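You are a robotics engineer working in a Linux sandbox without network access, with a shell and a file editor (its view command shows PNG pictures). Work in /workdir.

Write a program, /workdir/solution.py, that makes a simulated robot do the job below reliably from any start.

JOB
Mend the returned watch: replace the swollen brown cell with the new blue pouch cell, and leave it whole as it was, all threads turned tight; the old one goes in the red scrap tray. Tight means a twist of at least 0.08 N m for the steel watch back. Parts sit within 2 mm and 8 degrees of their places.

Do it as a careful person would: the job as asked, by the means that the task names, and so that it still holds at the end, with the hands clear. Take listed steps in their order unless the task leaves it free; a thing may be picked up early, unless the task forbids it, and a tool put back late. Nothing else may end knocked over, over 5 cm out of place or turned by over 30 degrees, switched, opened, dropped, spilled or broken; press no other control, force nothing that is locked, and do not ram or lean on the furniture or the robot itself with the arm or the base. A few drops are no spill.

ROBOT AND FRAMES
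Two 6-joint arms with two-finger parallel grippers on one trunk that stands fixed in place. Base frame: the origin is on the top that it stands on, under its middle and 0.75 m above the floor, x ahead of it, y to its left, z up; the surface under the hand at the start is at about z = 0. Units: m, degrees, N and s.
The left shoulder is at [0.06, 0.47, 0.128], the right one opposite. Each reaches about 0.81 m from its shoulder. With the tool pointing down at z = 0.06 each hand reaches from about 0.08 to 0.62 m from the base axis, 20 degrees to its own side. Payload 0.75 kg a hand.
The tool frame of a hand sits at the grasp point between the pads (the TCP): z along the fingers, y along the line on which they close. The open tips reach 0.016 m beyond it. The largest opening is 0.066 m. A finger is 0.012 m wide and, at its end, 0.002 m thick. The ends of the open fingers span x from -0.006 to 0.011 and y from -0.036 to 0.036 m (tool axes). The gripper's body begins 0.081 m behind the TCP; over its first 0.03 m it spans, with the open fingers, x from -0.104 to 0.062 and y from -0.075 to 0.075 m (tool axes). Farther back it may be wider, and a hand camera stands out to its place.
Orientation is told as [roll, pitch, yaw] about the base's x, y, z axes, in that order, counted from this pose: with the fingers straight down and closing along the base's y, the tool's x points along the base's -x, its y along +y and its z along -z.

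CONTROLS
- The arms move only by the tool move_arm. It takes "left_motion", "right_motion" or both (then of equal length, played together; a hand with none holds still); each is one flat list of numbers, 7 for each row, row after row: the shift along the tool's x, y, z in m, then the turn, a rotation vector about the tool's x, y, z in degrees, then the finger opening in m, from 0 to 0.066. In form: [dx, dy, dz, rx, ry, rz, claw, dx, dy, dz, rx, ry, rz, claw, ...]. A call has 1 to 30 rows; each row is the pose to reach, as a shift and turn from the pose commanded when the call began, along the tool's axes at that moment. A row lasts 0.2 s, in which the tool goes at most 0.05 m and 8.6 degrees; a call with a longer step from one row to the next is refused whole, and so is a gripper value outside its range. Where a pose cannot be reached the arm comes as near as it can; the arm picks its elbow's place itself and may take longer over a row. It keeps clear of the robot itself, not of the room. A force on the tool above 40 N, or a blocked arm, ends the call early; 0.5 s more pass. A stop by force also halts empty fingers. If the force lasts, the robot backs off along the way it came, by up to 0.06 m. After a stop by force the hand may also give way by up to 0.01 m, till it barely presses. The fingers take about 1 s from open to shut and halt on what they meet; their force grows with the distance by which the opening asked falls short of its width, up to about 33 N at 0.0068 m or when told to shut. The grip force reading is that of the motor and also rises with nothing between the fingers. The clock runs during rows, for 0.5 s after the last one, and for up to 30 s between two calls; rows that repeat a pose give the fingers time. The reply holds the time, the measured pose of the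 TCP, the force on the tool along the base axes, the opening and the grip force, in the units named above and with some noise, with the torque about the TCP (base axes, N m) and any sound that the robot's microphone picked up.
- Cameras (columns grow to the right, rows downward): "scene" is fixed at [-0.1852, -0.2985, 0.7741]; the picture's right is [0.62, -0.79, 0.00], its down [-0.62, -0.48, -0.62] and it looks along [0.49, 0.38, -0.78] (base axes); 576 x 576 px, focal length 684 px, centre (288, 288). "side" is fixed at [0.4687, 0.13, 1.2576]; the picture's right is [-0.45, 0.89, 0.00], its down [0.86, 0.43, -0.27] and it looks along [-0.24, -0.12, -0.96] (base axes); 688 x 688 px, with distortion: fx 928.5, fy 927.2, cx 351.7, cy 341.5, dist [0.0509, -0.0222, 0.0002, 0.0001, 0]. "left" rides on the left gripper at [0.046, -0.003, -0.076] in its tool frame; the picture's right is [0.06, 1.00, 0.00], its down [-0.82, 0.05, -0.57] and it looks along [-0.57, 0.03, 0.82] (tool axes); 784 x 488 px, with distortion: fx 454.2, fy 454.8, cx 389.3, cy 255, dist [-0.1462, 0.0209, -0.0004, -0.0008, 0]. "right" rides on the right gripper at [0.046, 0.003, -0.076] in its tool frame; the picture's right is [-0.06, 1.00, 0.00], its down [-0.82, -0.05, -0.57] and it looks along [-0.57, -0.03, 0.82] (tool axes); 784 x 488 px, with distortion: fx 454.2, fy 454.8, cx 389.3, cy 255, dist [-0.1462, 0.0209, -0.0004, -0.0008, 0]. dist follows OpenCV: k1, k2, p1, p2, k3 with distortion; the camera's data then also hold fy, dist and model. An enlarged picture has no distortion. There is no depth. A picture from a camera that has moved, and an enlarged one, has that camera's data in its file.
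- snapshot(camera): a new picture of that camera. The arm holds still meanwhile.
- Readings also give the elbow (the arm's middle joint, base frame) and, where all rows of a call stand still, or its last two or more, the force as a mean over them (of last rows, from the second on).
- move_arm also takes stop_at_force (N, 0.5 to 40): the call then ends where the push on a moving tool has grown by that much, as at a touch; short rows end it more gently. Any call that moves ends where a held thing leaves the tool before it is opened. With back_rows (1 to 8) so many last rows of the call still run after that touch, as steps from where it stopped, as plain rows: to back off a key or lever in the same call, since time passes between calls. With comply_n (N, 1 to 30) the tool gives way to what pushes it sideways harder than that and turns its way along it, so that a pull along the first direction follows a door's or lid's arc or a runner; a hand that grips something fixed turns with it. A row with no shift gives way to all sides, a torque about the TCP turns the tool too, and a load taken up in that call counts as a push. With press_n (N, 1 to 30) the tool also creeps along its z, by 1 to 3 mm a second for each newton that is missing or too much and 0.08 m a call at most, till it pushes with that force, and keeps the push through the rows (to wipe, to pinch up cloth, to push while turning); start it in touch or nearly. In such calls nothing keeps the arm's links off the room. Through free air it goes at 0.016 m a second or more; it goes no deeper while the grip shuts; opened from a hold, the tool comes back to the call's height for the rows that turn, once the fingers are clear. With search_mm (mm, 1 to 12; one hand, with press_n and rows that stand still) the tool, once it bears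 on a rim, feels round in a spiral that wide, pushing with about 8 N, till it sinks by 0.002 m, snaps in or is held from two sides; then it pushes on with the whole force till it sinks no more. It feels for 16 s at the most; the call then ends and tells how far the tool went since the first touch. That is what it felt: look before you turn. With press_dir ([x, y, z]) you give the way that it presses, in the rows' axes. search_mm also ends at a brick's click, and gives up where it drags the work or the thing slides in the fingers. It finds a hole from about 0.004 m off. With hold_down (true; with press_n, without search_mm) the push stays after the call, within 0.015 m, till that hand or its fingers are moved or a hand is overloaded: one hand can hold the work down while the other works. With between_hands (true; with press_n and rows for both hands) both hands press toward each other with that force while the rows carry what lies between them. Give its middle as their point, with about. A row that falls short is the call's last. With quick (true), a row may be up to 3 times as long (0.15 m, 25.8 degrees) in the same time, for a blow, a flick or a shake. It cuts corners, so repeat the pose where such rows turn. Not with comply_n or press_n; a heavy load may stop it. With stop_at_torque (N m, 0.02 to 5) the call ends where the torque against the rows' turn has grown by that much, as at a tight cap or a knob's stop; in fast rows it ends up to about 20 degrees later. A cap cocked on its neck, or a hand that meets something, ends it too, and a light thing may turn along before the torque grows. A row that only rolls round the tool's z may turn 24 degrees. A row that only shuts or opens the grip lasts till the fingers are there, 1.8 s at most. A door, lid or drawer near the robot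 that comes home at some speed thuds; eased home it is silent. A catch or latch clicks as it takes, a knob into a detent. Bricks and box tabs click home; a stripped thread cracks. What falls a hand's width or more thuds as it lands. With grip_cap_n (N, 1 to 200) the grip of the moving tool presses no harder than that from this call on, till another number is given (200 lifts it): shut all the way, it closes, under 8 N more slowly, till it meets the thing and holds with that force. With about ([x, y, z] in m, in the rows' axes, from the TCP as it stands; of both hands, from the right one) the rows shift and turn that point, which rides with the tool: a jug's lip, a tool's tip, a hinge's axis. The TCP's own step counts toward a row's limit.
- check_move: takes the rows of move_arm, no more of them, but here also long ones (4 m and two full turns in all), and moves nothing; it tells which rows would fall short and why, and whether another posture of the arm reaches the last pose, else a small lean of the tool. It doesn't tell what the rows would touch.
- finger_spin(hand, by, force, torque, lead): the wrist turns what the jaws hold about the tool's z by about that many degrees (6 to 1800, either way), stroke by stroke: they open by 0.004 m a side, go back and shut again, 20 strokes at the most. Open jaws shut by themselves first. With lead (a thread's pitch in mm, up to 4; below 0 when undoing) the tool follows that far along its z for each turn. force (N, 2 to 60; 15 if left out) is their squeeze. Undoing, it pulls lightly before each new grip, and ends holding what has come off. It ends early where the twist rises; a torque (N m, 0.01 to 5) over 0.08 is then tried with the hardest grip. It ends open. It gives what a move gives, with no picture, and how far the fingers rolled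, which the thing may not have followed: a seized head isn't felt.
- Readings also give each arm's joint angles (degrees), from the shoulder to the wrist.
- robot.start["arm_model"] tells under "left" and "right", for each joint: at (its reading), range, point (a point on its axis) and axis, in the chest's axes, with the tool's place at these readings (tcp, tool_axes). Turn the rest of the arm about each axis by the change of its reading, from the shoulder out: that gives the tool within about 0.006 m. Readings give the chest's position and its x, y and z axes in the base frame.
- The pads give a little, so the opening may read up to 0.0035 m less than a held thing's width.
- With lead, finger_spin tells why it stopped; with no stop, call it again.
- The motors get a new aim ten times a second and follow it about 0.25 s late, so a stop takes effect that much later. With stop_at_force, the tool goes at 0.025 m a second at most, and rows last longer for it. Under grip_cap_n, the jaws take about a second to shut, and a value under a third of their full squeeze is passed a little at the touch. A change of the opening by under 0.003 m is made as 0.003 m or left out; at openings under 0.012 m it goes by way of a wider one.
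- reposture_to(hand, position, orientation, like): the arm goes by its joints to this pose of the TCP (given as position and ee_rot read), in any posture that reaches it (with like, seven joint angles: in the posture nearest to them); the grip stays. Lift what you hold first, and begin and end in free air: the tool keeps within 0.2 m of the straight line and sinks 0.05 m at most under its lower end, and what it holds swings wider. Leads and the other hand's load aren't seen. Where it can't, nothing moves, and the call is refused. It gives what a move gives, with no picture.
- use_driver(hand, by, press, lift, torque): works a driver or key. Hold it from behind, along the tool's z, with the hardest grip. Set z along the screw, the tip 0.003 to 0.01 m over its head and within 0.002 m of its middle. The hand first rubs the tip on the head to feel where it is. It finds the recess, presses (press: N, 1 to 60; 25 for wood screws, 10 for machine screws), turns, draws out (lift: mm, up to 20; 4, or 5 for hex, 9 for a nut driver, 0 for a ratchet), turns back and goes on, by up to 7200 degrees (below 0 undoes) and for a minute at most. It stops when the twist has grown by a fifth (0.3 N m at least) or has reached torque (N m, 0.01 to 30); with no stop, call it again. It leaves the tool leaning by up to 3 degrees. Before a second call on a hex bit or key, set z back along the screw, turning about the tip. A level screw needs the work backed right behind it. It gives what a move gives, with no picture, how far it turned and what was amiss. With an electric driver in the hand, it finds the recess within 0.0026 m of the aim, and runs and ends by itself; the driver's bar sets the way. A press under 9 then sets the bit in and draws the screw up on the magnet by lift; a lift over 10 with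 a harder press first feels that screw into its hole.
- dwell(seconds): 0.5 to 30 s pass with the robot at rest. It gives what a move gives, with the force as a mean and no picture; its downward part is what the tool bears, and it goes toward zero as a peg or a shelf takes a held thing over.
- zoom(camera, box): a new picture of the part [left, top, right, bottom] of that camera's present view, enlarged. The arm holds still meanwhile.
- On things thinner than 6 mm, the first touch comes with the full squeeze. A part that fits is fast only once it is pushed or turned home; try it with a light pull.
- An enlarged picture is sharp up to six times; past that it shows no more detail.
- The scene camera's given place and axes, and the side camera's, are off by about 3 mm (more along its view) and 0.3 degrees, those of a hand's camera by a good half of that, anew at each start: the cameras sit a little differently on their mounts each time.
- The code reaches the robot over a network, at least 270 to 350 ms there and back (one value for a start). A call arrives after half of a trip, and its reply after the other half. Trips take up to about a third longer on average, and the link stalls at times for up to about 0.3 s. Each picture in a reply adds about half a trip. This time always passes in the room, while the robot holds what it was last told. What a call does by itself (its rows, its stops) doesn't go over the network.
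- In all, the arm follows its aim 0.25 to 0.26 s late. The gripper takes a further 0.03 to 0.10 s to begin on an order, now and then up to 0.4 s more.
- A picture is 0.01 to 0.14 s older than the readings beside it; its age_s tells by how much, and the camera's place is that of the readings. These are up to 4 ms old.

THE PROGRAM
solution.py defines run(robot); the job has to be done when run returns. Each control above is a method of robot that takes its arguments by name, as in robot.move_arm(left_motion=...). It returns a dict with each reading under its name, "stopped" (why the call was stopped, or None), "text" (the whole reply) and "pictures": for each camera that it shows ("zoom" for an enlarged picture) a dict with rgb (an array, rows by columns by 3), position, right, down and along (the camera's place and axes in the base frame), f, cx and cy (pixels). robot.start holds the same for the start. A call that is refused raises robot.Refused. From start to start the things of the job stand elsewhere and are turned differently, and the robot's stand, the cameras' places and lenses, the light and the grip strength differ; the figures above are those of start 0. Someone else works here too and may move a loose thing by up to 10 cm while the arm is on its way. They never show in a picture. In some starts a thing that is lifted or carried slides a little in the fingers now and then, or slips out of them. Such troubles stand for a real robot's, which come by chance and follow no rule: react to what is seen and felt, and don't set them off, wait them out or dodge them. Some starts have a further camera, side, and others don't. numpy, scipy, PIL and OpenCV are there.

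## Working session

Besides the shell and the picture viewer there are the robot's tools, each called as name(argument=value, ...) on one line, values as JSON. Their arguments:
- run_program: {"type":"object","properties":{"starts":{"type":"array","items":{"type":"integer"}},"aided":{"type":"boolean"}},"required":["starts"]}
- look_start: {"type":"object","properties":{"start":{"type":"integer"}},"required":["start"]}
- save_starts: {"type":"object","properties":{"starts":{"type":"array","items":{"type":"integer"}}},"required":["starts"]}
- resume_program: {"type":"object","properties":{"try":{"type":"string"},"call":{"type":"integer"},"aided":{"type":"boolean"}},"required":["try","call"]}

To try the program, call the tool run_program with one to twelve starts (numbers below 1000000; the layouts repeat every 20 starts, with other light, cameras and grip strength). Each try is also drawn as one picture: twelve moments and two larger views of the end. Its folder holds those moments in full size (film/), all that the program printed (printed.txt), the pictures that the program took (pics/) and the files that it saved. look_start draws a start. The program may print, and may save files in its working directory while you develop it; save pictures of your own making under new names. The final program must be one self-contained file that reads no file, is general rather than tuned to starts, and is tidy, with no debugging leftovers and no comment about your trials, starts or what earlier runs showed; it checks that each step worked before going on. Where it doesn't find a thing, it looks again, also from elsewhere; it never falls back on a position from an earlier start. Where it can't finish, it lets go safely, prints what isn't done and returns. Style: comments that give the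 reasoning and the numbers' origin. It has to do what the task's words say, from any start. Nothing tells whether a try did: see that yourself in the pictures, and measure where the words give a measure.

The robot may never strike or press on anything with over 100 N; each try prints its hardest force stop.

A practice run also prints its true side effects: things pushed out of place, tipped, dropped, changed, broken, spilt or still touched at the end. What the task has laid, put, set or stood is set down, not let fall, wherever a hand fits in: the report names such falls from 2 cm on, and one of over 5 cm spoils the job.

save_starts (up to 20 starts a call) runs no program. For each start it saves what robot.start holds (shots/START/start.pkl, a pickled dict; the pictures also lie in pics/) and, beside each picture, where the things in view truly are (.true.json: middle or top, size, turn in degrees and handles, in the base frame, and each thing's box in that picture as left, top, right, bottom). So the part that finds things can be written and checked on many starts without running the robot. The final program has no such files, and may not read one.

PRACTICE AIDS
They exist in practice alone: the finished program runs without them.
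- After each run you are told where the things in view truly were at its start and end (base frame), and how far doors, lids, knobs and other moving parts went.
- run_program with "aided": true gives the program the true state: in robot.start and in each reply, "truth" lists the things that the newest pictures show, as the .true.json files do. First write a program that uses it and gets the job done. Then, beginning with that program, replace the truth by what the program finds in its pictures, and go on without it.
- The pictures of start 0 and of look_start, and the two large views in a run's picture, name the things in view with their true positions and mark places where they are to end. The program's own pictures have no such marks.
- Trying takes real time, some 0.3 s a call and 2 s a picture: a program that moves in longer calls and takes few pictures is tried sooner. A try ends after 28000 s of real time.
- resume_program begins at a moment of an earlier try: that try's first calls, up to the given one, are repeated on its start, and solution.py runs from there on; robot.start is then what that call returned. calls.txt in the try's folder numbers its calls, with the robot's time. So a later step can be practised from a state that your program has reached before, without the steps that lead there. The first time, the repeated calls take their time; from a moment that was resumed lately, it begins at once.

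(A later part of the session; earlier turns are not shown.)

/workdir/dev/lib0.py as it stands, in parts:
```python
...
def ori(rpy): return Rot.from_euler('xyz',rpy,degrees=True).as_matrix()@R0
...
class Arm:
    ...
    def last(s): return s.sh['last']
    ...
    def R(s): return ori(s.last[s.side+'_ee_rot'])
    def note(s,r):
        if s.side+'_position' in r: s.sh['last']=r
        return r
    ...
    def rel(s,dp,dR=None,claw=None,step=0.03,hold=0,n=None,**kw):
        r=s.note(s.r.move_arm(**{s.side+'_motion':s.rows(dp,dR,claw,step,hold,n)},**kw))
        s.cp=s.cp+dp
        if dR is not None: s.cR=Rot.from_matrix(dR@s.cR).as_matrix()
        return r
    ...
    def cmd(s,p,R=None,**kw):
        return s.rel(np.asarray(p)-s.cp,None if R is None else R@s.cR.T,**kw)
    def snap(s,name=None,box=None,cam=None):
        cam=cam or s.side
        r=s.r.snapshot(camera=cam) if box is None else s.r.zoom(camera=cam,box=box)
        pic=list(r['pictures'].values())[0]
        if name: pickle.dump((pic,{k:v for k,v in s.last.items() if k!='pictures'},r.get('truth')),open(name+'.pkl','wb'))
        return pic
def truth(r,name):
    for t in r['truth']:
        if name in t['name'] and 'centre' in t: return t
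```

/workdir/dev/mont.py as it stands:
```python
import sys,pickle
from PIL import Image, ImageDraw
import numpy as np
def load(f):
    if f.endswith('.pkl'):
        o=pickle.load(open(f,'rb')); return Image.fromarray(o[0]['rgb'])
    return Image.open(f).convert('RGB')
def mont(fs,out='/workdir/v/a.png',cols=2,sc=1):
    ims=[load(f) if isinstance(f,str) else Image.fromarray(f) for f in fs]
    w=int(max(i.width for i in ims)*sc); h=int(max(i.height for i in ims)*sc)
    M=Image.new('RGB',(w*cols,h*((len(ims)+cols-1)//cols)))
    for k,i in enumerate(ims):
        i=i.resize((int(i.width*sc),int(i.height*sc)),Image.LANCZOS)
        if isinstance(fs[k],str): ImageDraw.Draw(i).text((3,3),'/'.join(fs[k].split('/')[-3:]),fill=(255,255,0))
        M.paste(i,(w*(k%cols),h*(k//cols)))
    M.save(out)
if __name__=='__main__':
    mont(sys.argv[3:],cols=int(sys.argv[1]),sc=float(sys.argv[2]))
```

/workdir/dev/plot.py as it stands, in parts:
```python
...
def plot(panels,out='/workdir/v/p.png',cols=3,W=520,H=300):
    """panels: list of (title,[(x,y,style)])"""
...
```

View /workdir/v/p.png

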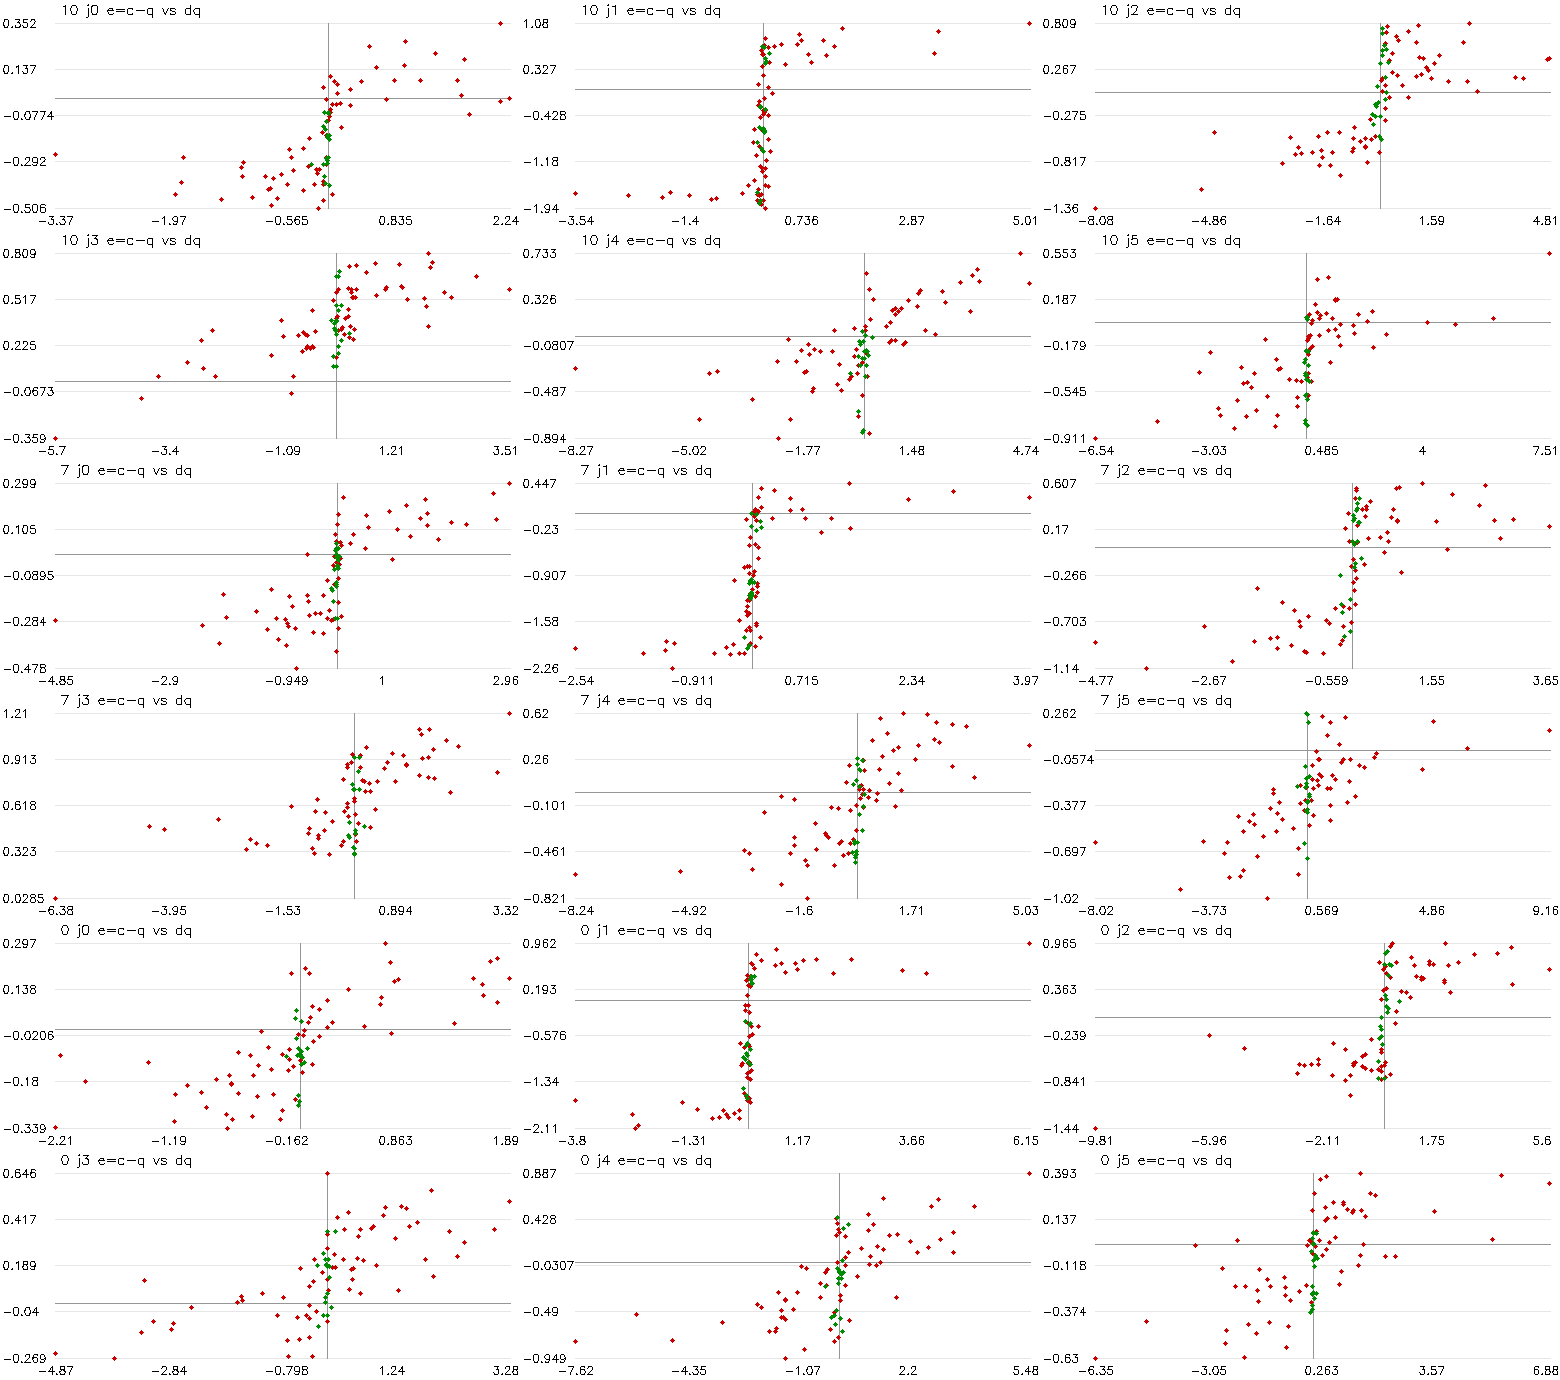

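View /workdir/v/p2.png

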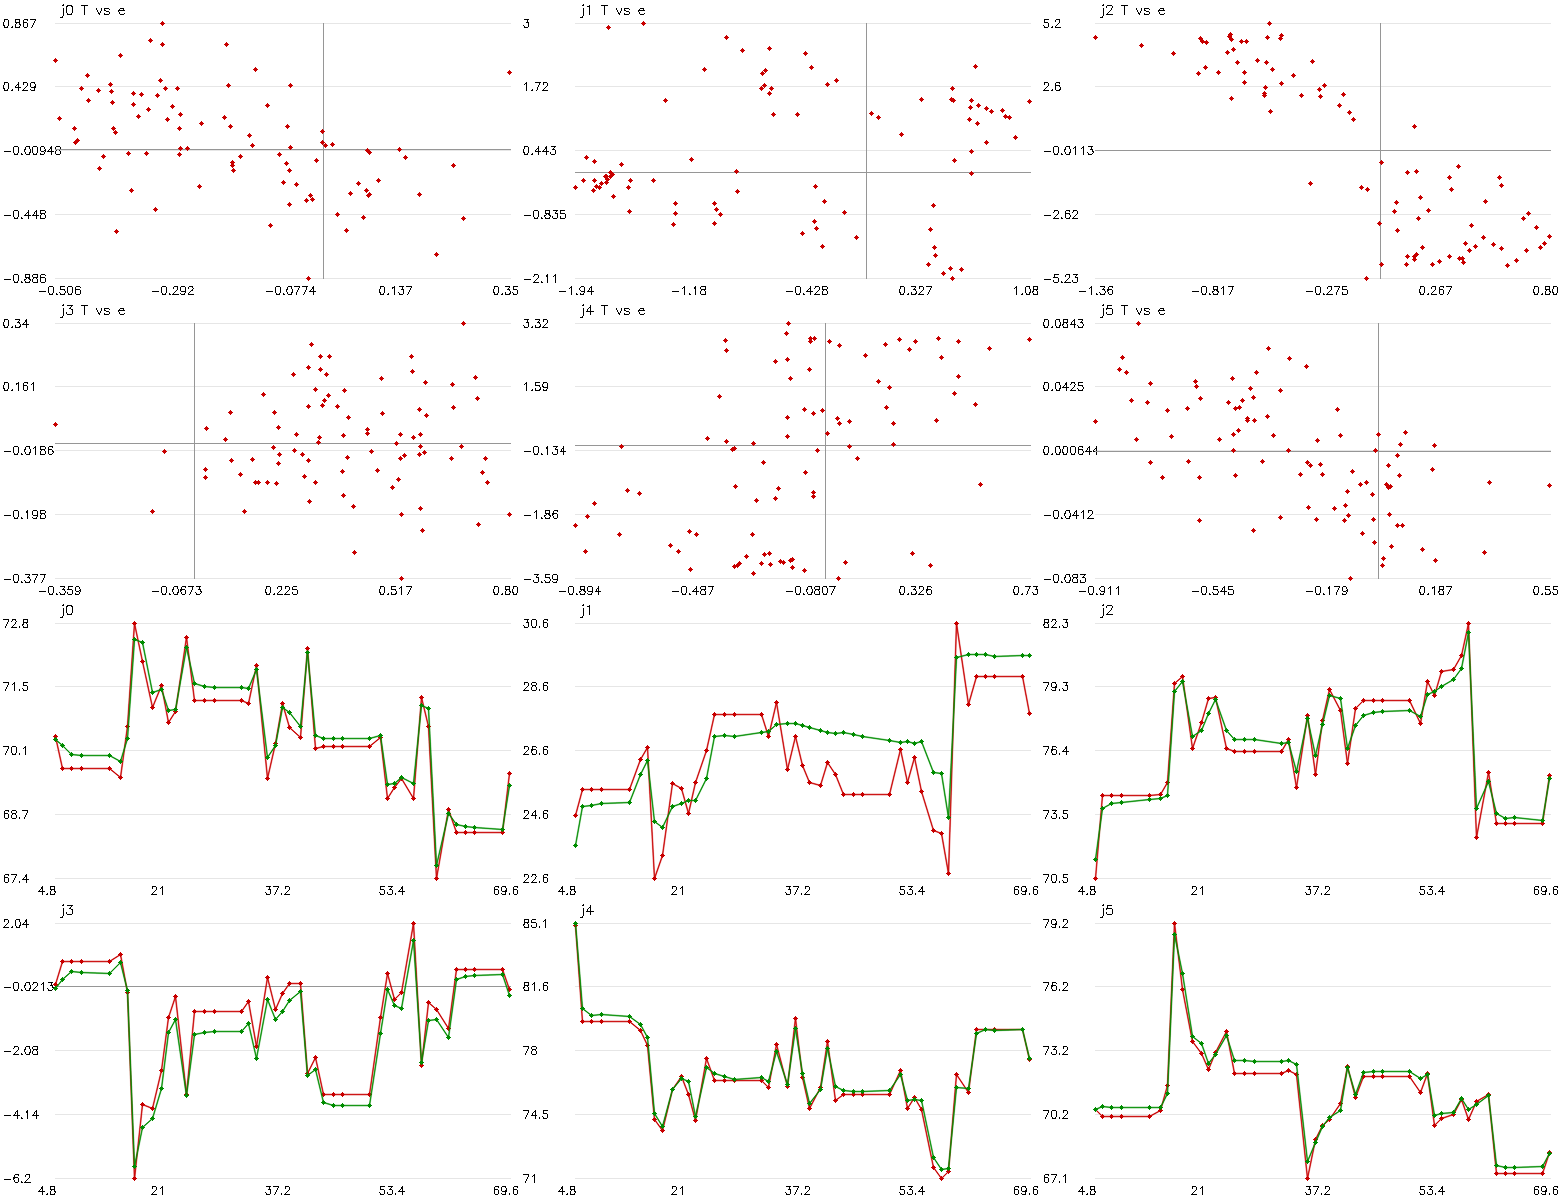

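```bash
cd /workdir; cat > dev/an2.py <<'EOF'
import sys; sys.path.insert(0,'dev')
from lib0 import *; from kin import *; from plot import plot
P=[]
for st in (10,7):
  m,log=pickle.load(open(f'runs/005_start{st}/log.pkl','rb'))
  for hyp in (0,1):
    side='right'
    K=Kin(m[side]); Q=[];C=[];tg=[];tt=[]
    prev=None
    for sd,tag,cp,cR,r in log:
        if sd!=side: continue
        q=np.radians(r[sd+'_joint angles'])[IDX]
        Rm=ori(r[sd+'_ee_rot'])
        if prev is None: p2,R2=cp,cR
        else:
            d=prev[1].T@(cp-prev[0]); dR=prev[1].T@cR
            B=prev[2] if hyp else R2
            p2=p2+B@d; R2=Rot.from_matrix(B@dR@B.T@R2).as_matrix()
        prev=(cp,cR,Rm)
        Q.append(K.ik(np.array(r[sd+'_position']),Rm,q)); C.append(K.ik(p2,R2,q)); tg.append(tag); tt.append(r['clock'])
    Q=np.degrees(Q);C=np.degrees(C); tt=np.array(tt)[1:]; dq=np.diff(Q,axis=0); e=(C-Q)[1:]
    for j in range(6):
        a=dq[:,j]>0.25; b=dq[:,j]<-0.25; c=~(a|b)
        P.append((f'{st} hyp{hyp} j{j} e vs t',[(tt[k],e[k,j]) for k in (a,c,b)]))
plot(P,H=200,cols=3)
EOF
python3 dev/an2.py
```

```text
(no output)
```

View /workdir/v/p.png

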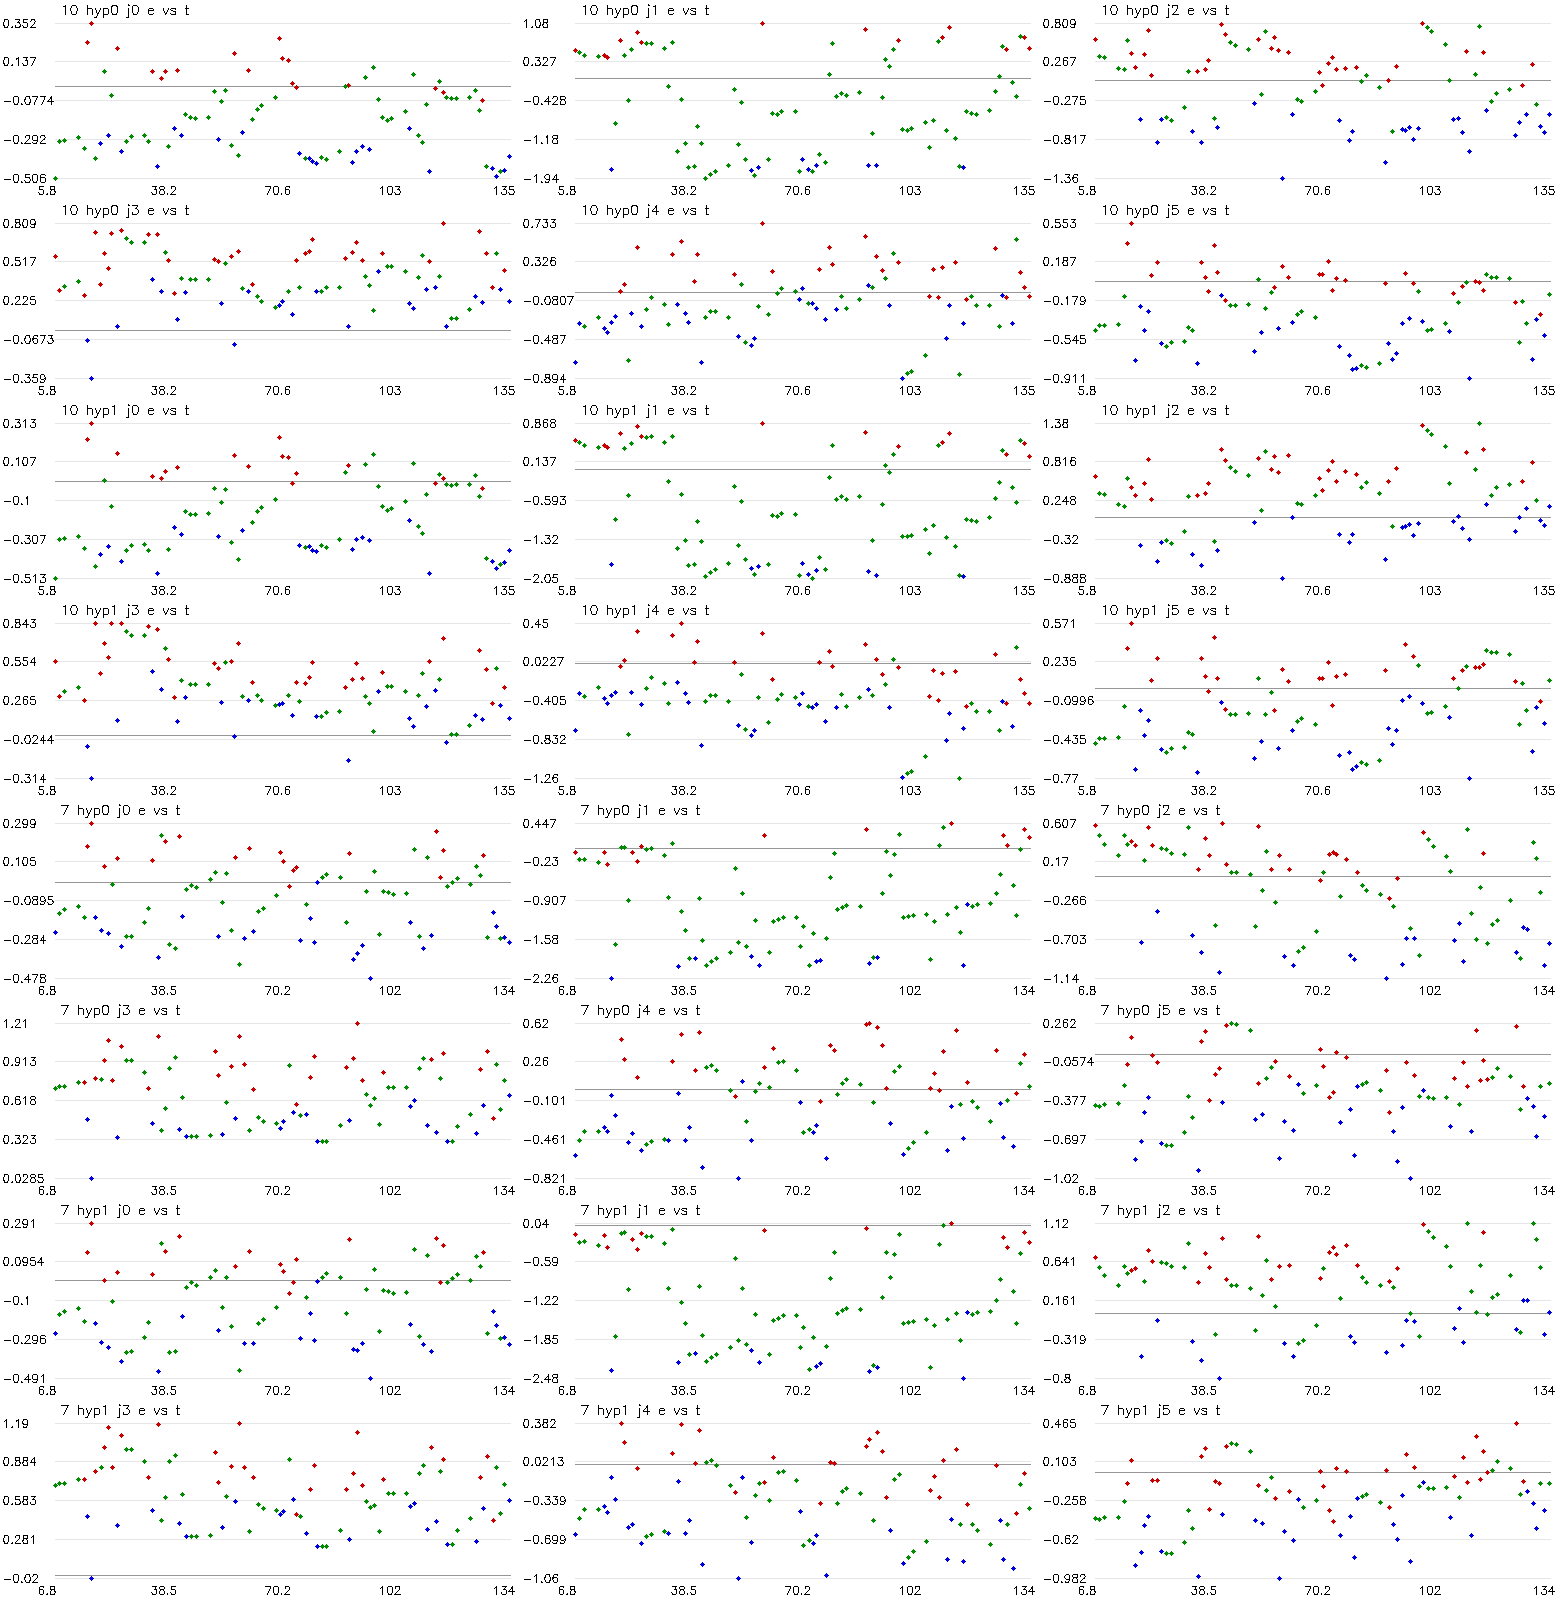

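```bash
cd /workdir; cat > solution.py <<'EOF'
import sys; sys.path.insert(0,'/workdir/dev')
from lib0 import *; from kin import *
def run(robot):
    sh={}; R=Arm(robot,'right',sh); L=Arm(robot,'left',sh)
    w=np.array(truth(robot.start,'case')['centre'])
    log=[]
    def rec(a,tag):
        log.append((a.side,tag,a.cp.copy(),a.cR.copy(),{k:v for k,v in a.last.items() if k not in('pictures','truth','text')}))
    A=R
    L.cmd([0.25,0.3,0.22],ori([0,0,0]))
    c=np.array([w[0],w[1],0.12])
    A.cmd(c,ori([0,0,0]))
    K=Kin(robot.start['arm_model']['right'])
    q=K.ik(A.cp,A.cR,np.radians(A.last['right_joint angles'])[IDX])
    for j,st,n in ((0,0.06,20),(1,0.2,20),(2,0.12,20),(4,0.1,15),(5,0.1,15)):
        for d in [1]*n+[-1]*n:
            q[j]+=np.radians(st*d); p,Rr,_=K.fk(q)
            A.cmd(p,Rr); rec(A,j)
            A.note(robot.dwell(seconds=0.5)); rec(A,j+10)
    pickle.dump((robot.start['arm_model'],log),open('log.pkl','wb'))
EOF
cat > dev/an3.py <<'EOF'
import sys,glob; sys.path.insert(0,'dev')
from lib0 import *; from kin import *; from plot import plot
P=[]
m,log=pickle.load(open(sorted(glob.glob('runs/*/log.pkl'))[-1],'rb'))
K=Kin(m['right']); Q=[];C=[];tg=[];tt=[]
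for sd,tag,cp,cR,r in log:
    q=np.radians(r[sd+'_joint angles'])[IDX]
    Q.append(K.ik(np.array(r[sd+'_position']),ori(r[sd+'_ee_rot']),q)); C.append(K.ik(cp,cR,q)); tg.append(tag); tt.append(r['clock'])
Q=np.degrees(Q);C=np.degrees(C); tt=np.array(tt); tg=np.array(tg)
for j in (0,1,2,4,5):
    k=tg%10==j
    P.append((f'j{j}',[(tt[k],C[k,j],'-'),(tt[k],Q[k,j],'-')]))
    P.append((f'others in j{j}',[(tt[k],Q[k,i]-Q[k,i][0]*1 if i!=j else Q[k,i]*0,'-') for i in range(6)]))
plot(P,H=280,cols=2,W=780)
EOF
```

```text
(no output)
```

run_program(starts=[10], aided=true)

```text
start 10: the program ran to its end; ended at 441 s after 362 calls; force stops 0; side effects: none; picture: runs/006_start10/film.png
truly, at the start (base frame, m): blue pouch cell middle [0.162, -0.18, 0.015], turned -91.0 degrees; round watch case middle [0.22, -0.02, 0.019], turned -90.0 degrees; steel watch back middle [0.22, -0.02, 0.026], turned -90.0 degrees; red scrap tray top [0.205, 0.206, 0.004], turned -107.0 degrees; repair leaflet middle [0.465, -0.043, 0.133], turned -109.0 degrees; red scrap tray middle [0.205, 0.206, 0.013], turned -107.0 degrees; small blue parts rest middle [0.184, -0.236, 0.006], turned -91.0 degrees
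truly, at the end (base frame, m): blue pouch cell middle [0.162, -0.18, 0.015], turned -91.0 degrees; round watch case middle [0.22, -0.02, 0.019], turned -90.0 degrees; steel watch back middle [0.22, -0.02, 0.026], turned -90.0 degrees; red scrap tray top [0.205, 0.206, 0.004], turned -107.0 degrees; red scrap tray middle [0.205, 0.206, 0.013], turned -107.0 degrees; repair leaflet middle [0.465, -0.043, 0.133], turned -109.0 degrees; small blue parts rest middle [0.184, -0.236, 0.006], turned -91.0 degrees
```

```bash
cd /workdir; python3 dev/an3.py
```

```text
(no output)
```

View /workdir/v/p.png

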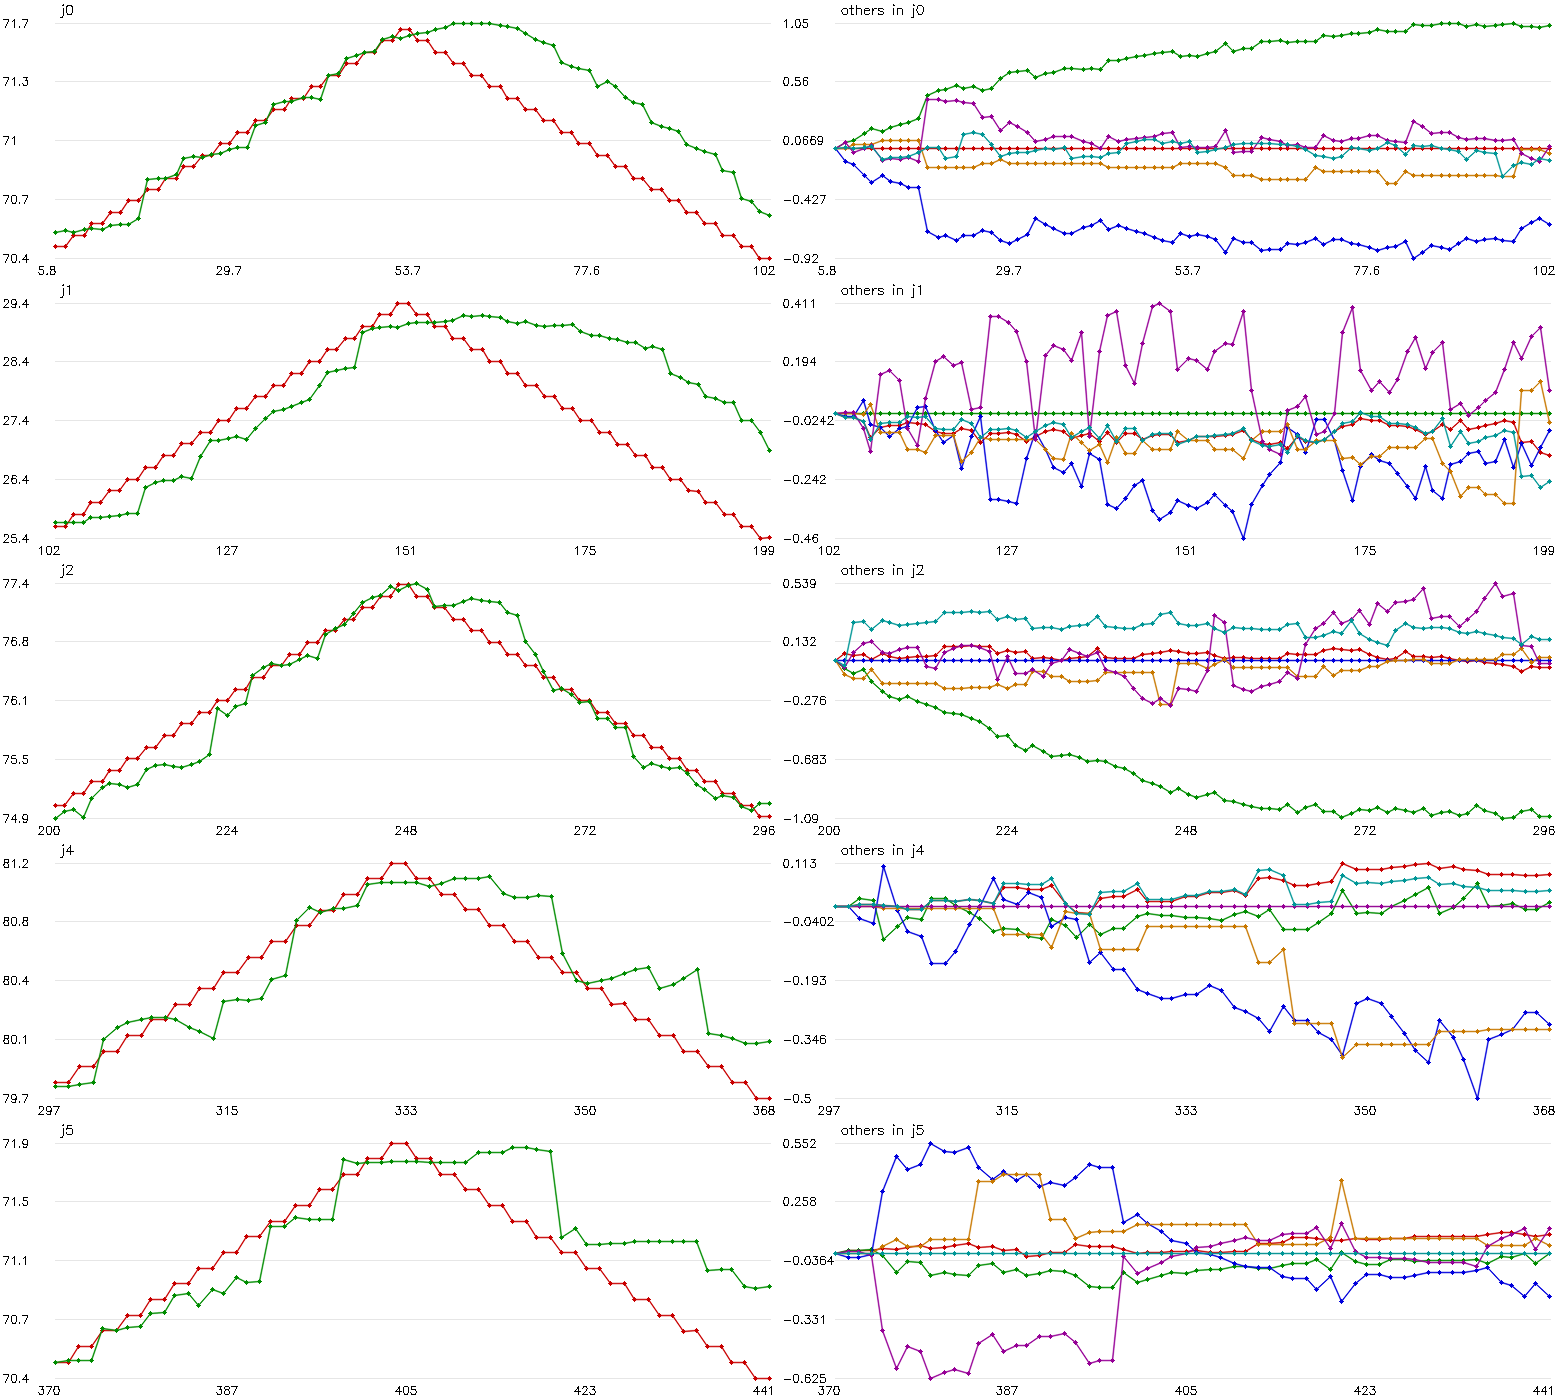

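```bash
cd /workdir; cat >> dev/lib0.py <<'EOF'
def proj(pic,P):
    d=np.atleast_2d(P)-pic['position']; z=d@pic['along']; x=d@pic['right']/z; y=d@pic['down']/z
    k=pic.get('dist',np.zeros(5)); r2=x*x+y*y; g=1+k[0]*r2+k[1]*r2*r2
    return np.c_[pic['f']*(x*g+2*k[2]*x*y+k[3]*(r2+2*x*x))+pic['cx'],pic.get('fy',pic['f'])*(y*g+k[2]*(r2+2*y*y)+2*k[3]*x*y)+pic['cy']]
def boxat(pic,P,half):
    u=proj(pic,P)[0]; h,w=pic['rgb'].shape[:2]; hy=half*h/w
    x=int(np.clip(u[0]-half,0,w-2*half)); y=int(np.clip(u[1]-hy,0,h-2*hy))
    return [x,y,int(x+2*half),int(y+2*hy)]
EOF
cat > solution.py <<'EOF'
import sys; sys.path.insert(0,'/workdir/dev')
from lib0 import *; from kin import *
def run(robot):
    sh={}; R=Arm(robot,'right',sh); L=Arm(robot,'left',sh)
    w=np.array(truth(robot.start,'case')['centre']); rest=np.array(truth(robot.start,'rest')['centre']); cell=np.array(truth(robot.start,'pouch')['centre'])
    L.cmd([0.2,0.35,0.25],ori([0,0,0])); R.cmd([0.33,-0.42,0.25],ori([0,0,0]))
    for cam in ('side','scene'):
        pic=robot.start['pictures'][cam]
        R.snap('w_'+cam,boxat(pic,w,58),cam); R.snap('r_'+cam,boxat(pic,rest,90),cam); R.snap('c_'+cam,boxat(pic,cell,50),cam)
    k=0
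    for name,c in (('w',w),('r',rest),('c',cell)):
        for yaw,tilt,dist in ((0,0,.2),(0,20,.16),(60,0,.17),(90,-10,.16),(-45,0,.17),(-90,10,.16)) if name!='c' else ((0,0,.14),(90,0,.14)):
            Rr=ori([0,-tilt*0,0]); Rr=Rot.from_euler('z',yaw,degrees=True).as_matrix()@ori([0,-tilt,0])
            cam=np.array([0.046,0,-0.076]); d=np.array([-0.33,0,0.944])
            p=c+Rr@(-cam-d*dist*(1.25 if name=='r' else 1))
            R.cmd(p,Rr,hold=2)
            pic=R.snap(f'{name}{k}')
            R.snap(f'z{name}{k}',boxat(pic,c,{'w':200,'r':260,'c':110}[name])); k+=1
        R.cmd(R.cp+[0,0,0.05],ori([0,0,0]))
    for A in (R,L):
        A.cmd([0.2,0.35*(1 if A is L else -1),0.15],ori([0,0,0]))
        for cl in (0.066,0.05,0.035,0.02,0.008):
            A.rel([0,0,0],claw=cl,hold=2); A.snap(f'f_{A.side}_{int(cl*1000)}'); A.snap(f'fz_{A.side}_{int(cl*1000)}',[200,70,590,313])
EOF
```

```text
(no output)
```

run_program(starts=[14], aided=true)

```text
start 14: the program ran to its end; ended at 107 s after 85 calls; force stops 0; side effects: none; picture: runs/007_start14/film.png
truly, at the start (base frame, m): blue pouch cell middle [0.134, -0.18, 0.015], turned -98.0 degrees; round watch case middle [0.27, -0.02, 0.019], turned -90.0 degrees; steel watch back middle [0.27, -0.02, 0.026], turned -90.0 degrees; red scrap tray top [0.2, 0.158, 0.004], turned -68.0 degrees; red scrap tray middle [0.2, 0.158, 0.013], turned -68.0 degrees; repair leaflet middle [0.517, -0.111, 0.133], turned -101.0 degrees; small blue parts rest middle [0.149, -0.238, 0.006], turned -98.0 degrees
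truly, at the end (base frame, m): blue pouch cell middle [0.134, -0.18, 0.015], turned -98.0 degrees; round watch case middle [0.27, -0.02, 0.019], turned -90.0 degrees; steel watch back middle [0.27, -0.02, 0.026], turned -90.0 degrees; red scrap tray top [0.2, 0.158, 0.004], turned -68.0 degrees; small blue parts rest middle [0.149, -0.238, 0.006], turned -98.0 degrees; red scrap tray middle [0.2, 0.158, 0.013], turned -68.0 degrees; repair leaflet middle [0.517, -0.111, 0.133], turned -101.0 degrees
```

```bash
cd /workdir; cd runs/007_start14; python3 ../../dev/mont.py 2 1 w_side.pkl r_side.pkl zw1.pkl zw3.pkl zr6.pkl zc12.pkl
```

```text
(no output)
```

View /workdir/v/a.png

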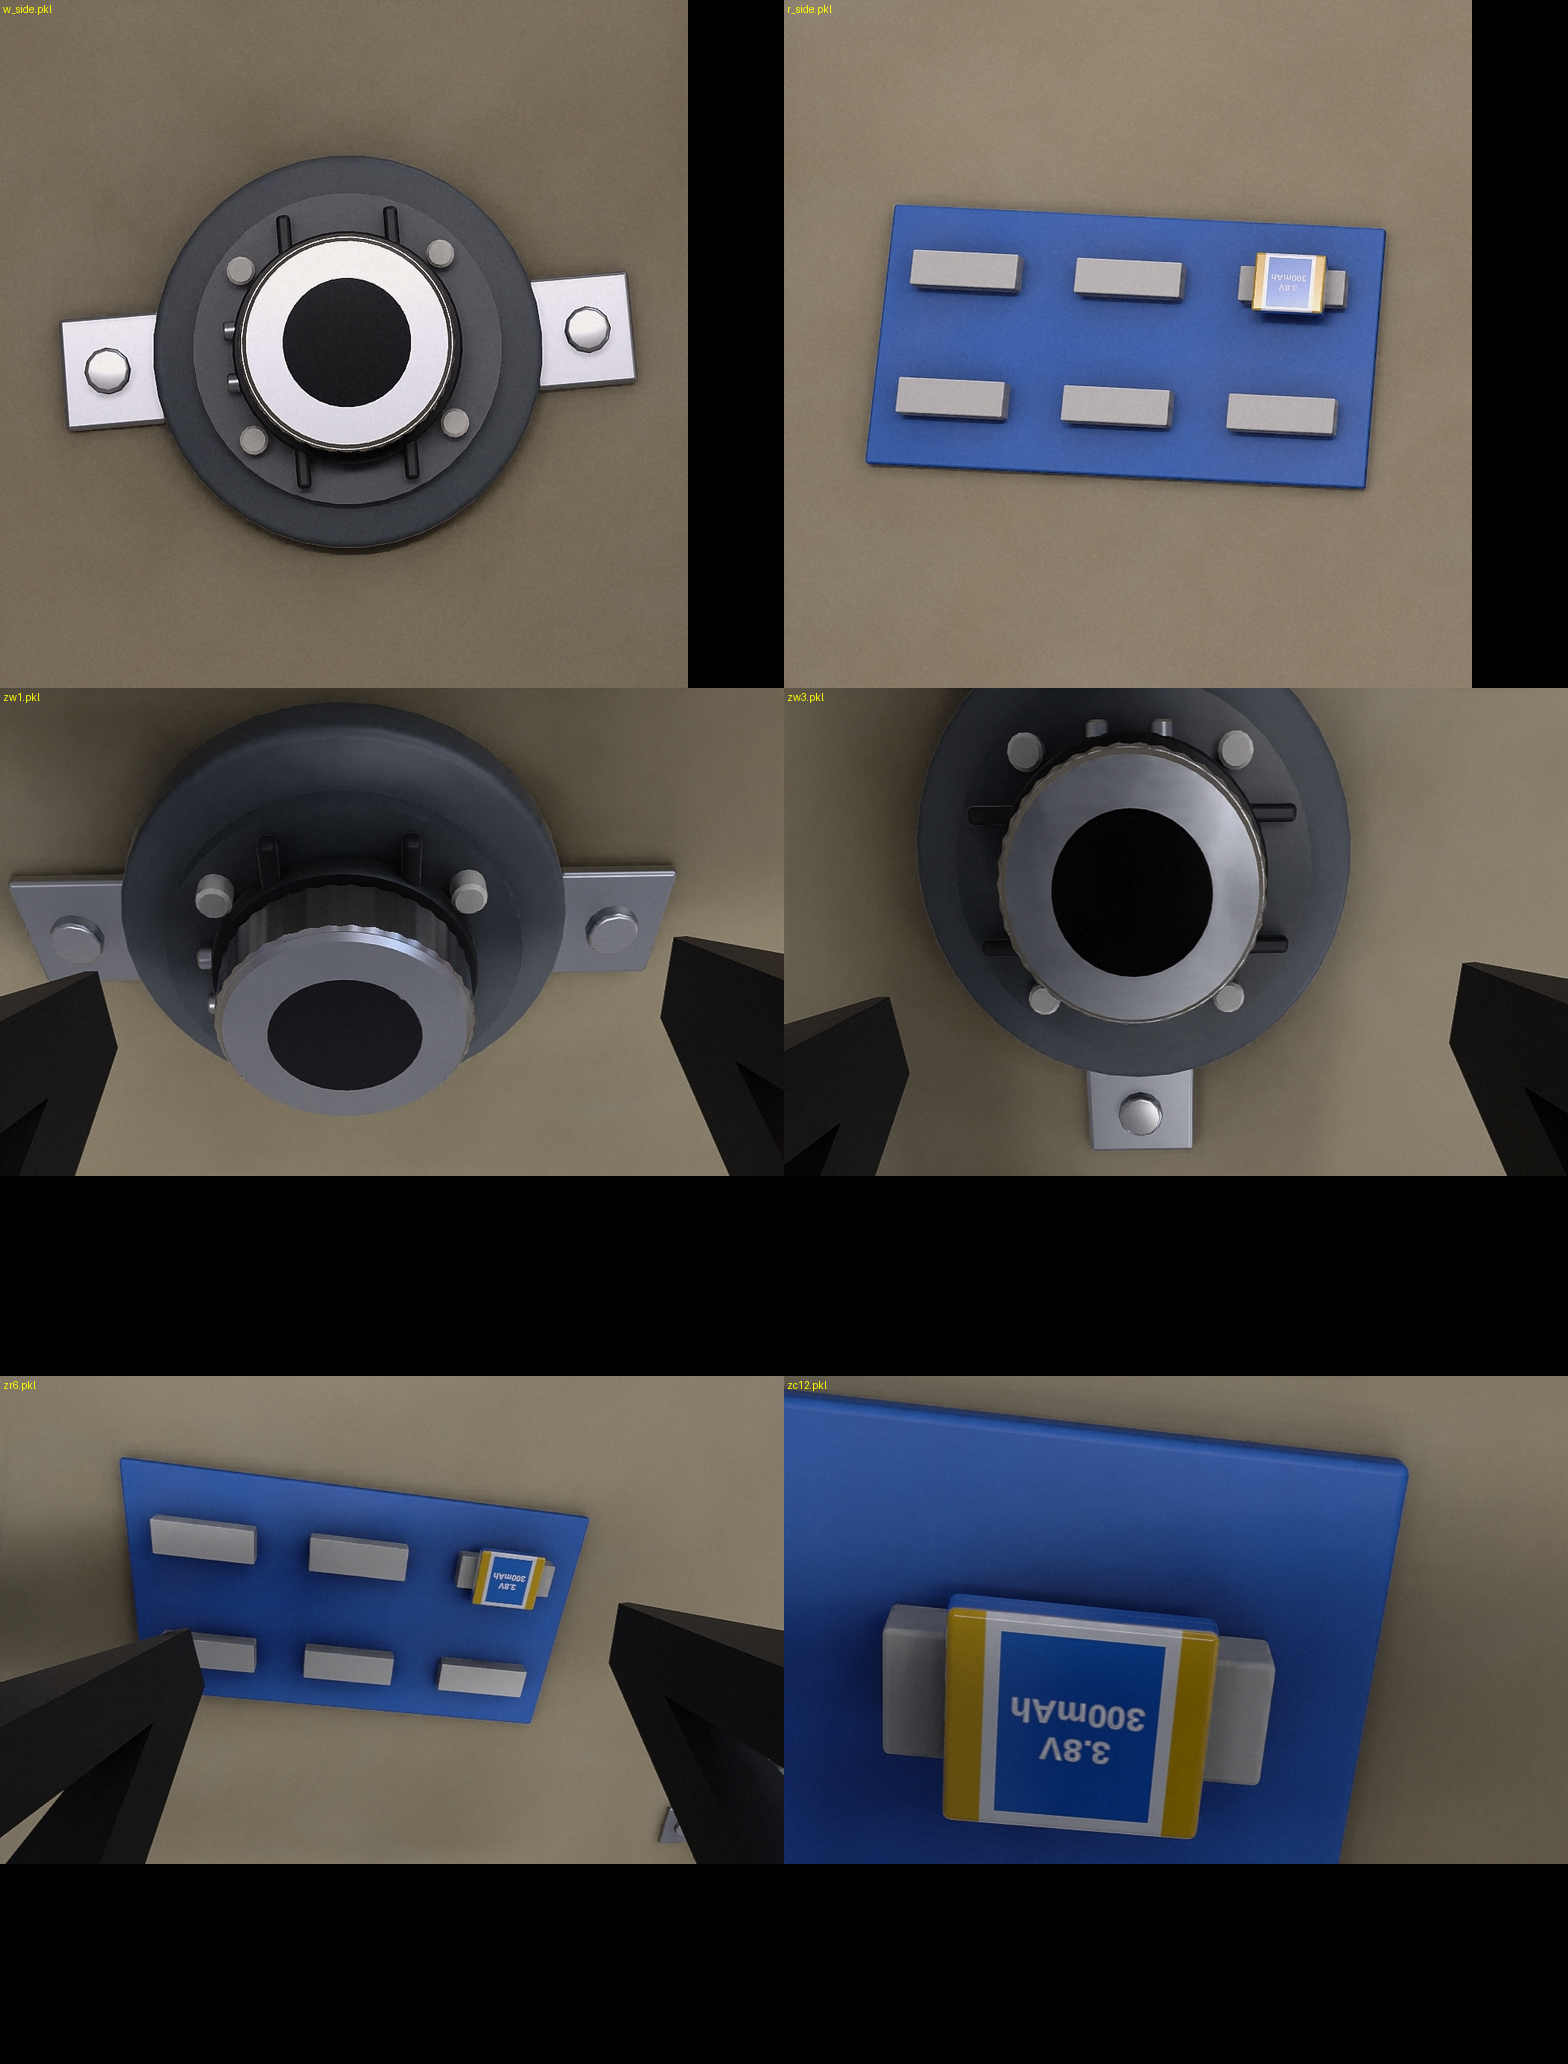

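```bash
cd /workdir; cat > dev/ortho.py <<'EOF'
import sys; sys.path.insert(0,'/workdir/dev')
from lib0 import *; import cv2
def ortho(pic,c,z,yaw,hx,hy,res,grid=0.005,gain=1):
    xs=np.arange(-hx,hx,res); ys=np.arange(hy,-hy,-res); X,Y=np.meshgrid(xs,ys)
    a=np.radians(yaw); P=np.c_[c[0]+np.cos(a)*X.ravel()-np.sin(a)*Y.ravel(),c[1]+np.sin(a)*X.ravel()+np.cos(a)*Y.ravel(),np.full(X.size,z)]
    u=proj(pic,P).astype(np.float32).reshape(*X.shape,2)-0.5
    im=cv2.remap(pic['rgb'],u[...,0],u[...,1],cv2.INTER_CUBIC); im=np.clip(im*float(gain),0,255).astype(np.uint8)
    ov=im.copy()
    for k in range(-int(hx/grid),int(hx/grid)+1):
        x=int(round((k*grid+hx)/res)); cv2.line(ov,(x,0),(x,9999),(0,255,0))
        if k%2==0: cv2.putText(im,'%g'%round(k*grid*1e3,1),(x+1,12),0,0.4,(255,255,0))
    for k in range(-int(hy/grid),int(hy/grid)+1):
        y=int(round((hy-k*grid)/res)); cv2.line(ov,(0,y),(9999,y),(0,255,0))
        if k%2==0: cv2.putText(im,'%g'%round(k*grid*1e3,1),(1,y-2),0,0.4,(255,255,0))
    return np.where((ov!=im).any(2,keepdims=True)&(ov[...,1:2]==255),(im*0.75+ov*0.25),im).astype(np.uint8)
EOF
python3 -c "
import sys; sys.path.insert(0,'dev')
from ortho import *
L=lambda n:pickle.load(open('runs/007_start14/'+n+'.pkl','rb'))[0]
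a=ortho(L('w_side'),[.27,-.02],0.016,-90,0.07,0.05,0.0001,gain=1.3)
b=ortho(L('r_side'),[.149,-.238],0.012,-98,0.098,0.05,0.00014)
cv2.imwrite('v/a.png',np.vstack([a[:,:1400],b[:,:1400]])[...,::-1])
"
```

```text
(no output)
```

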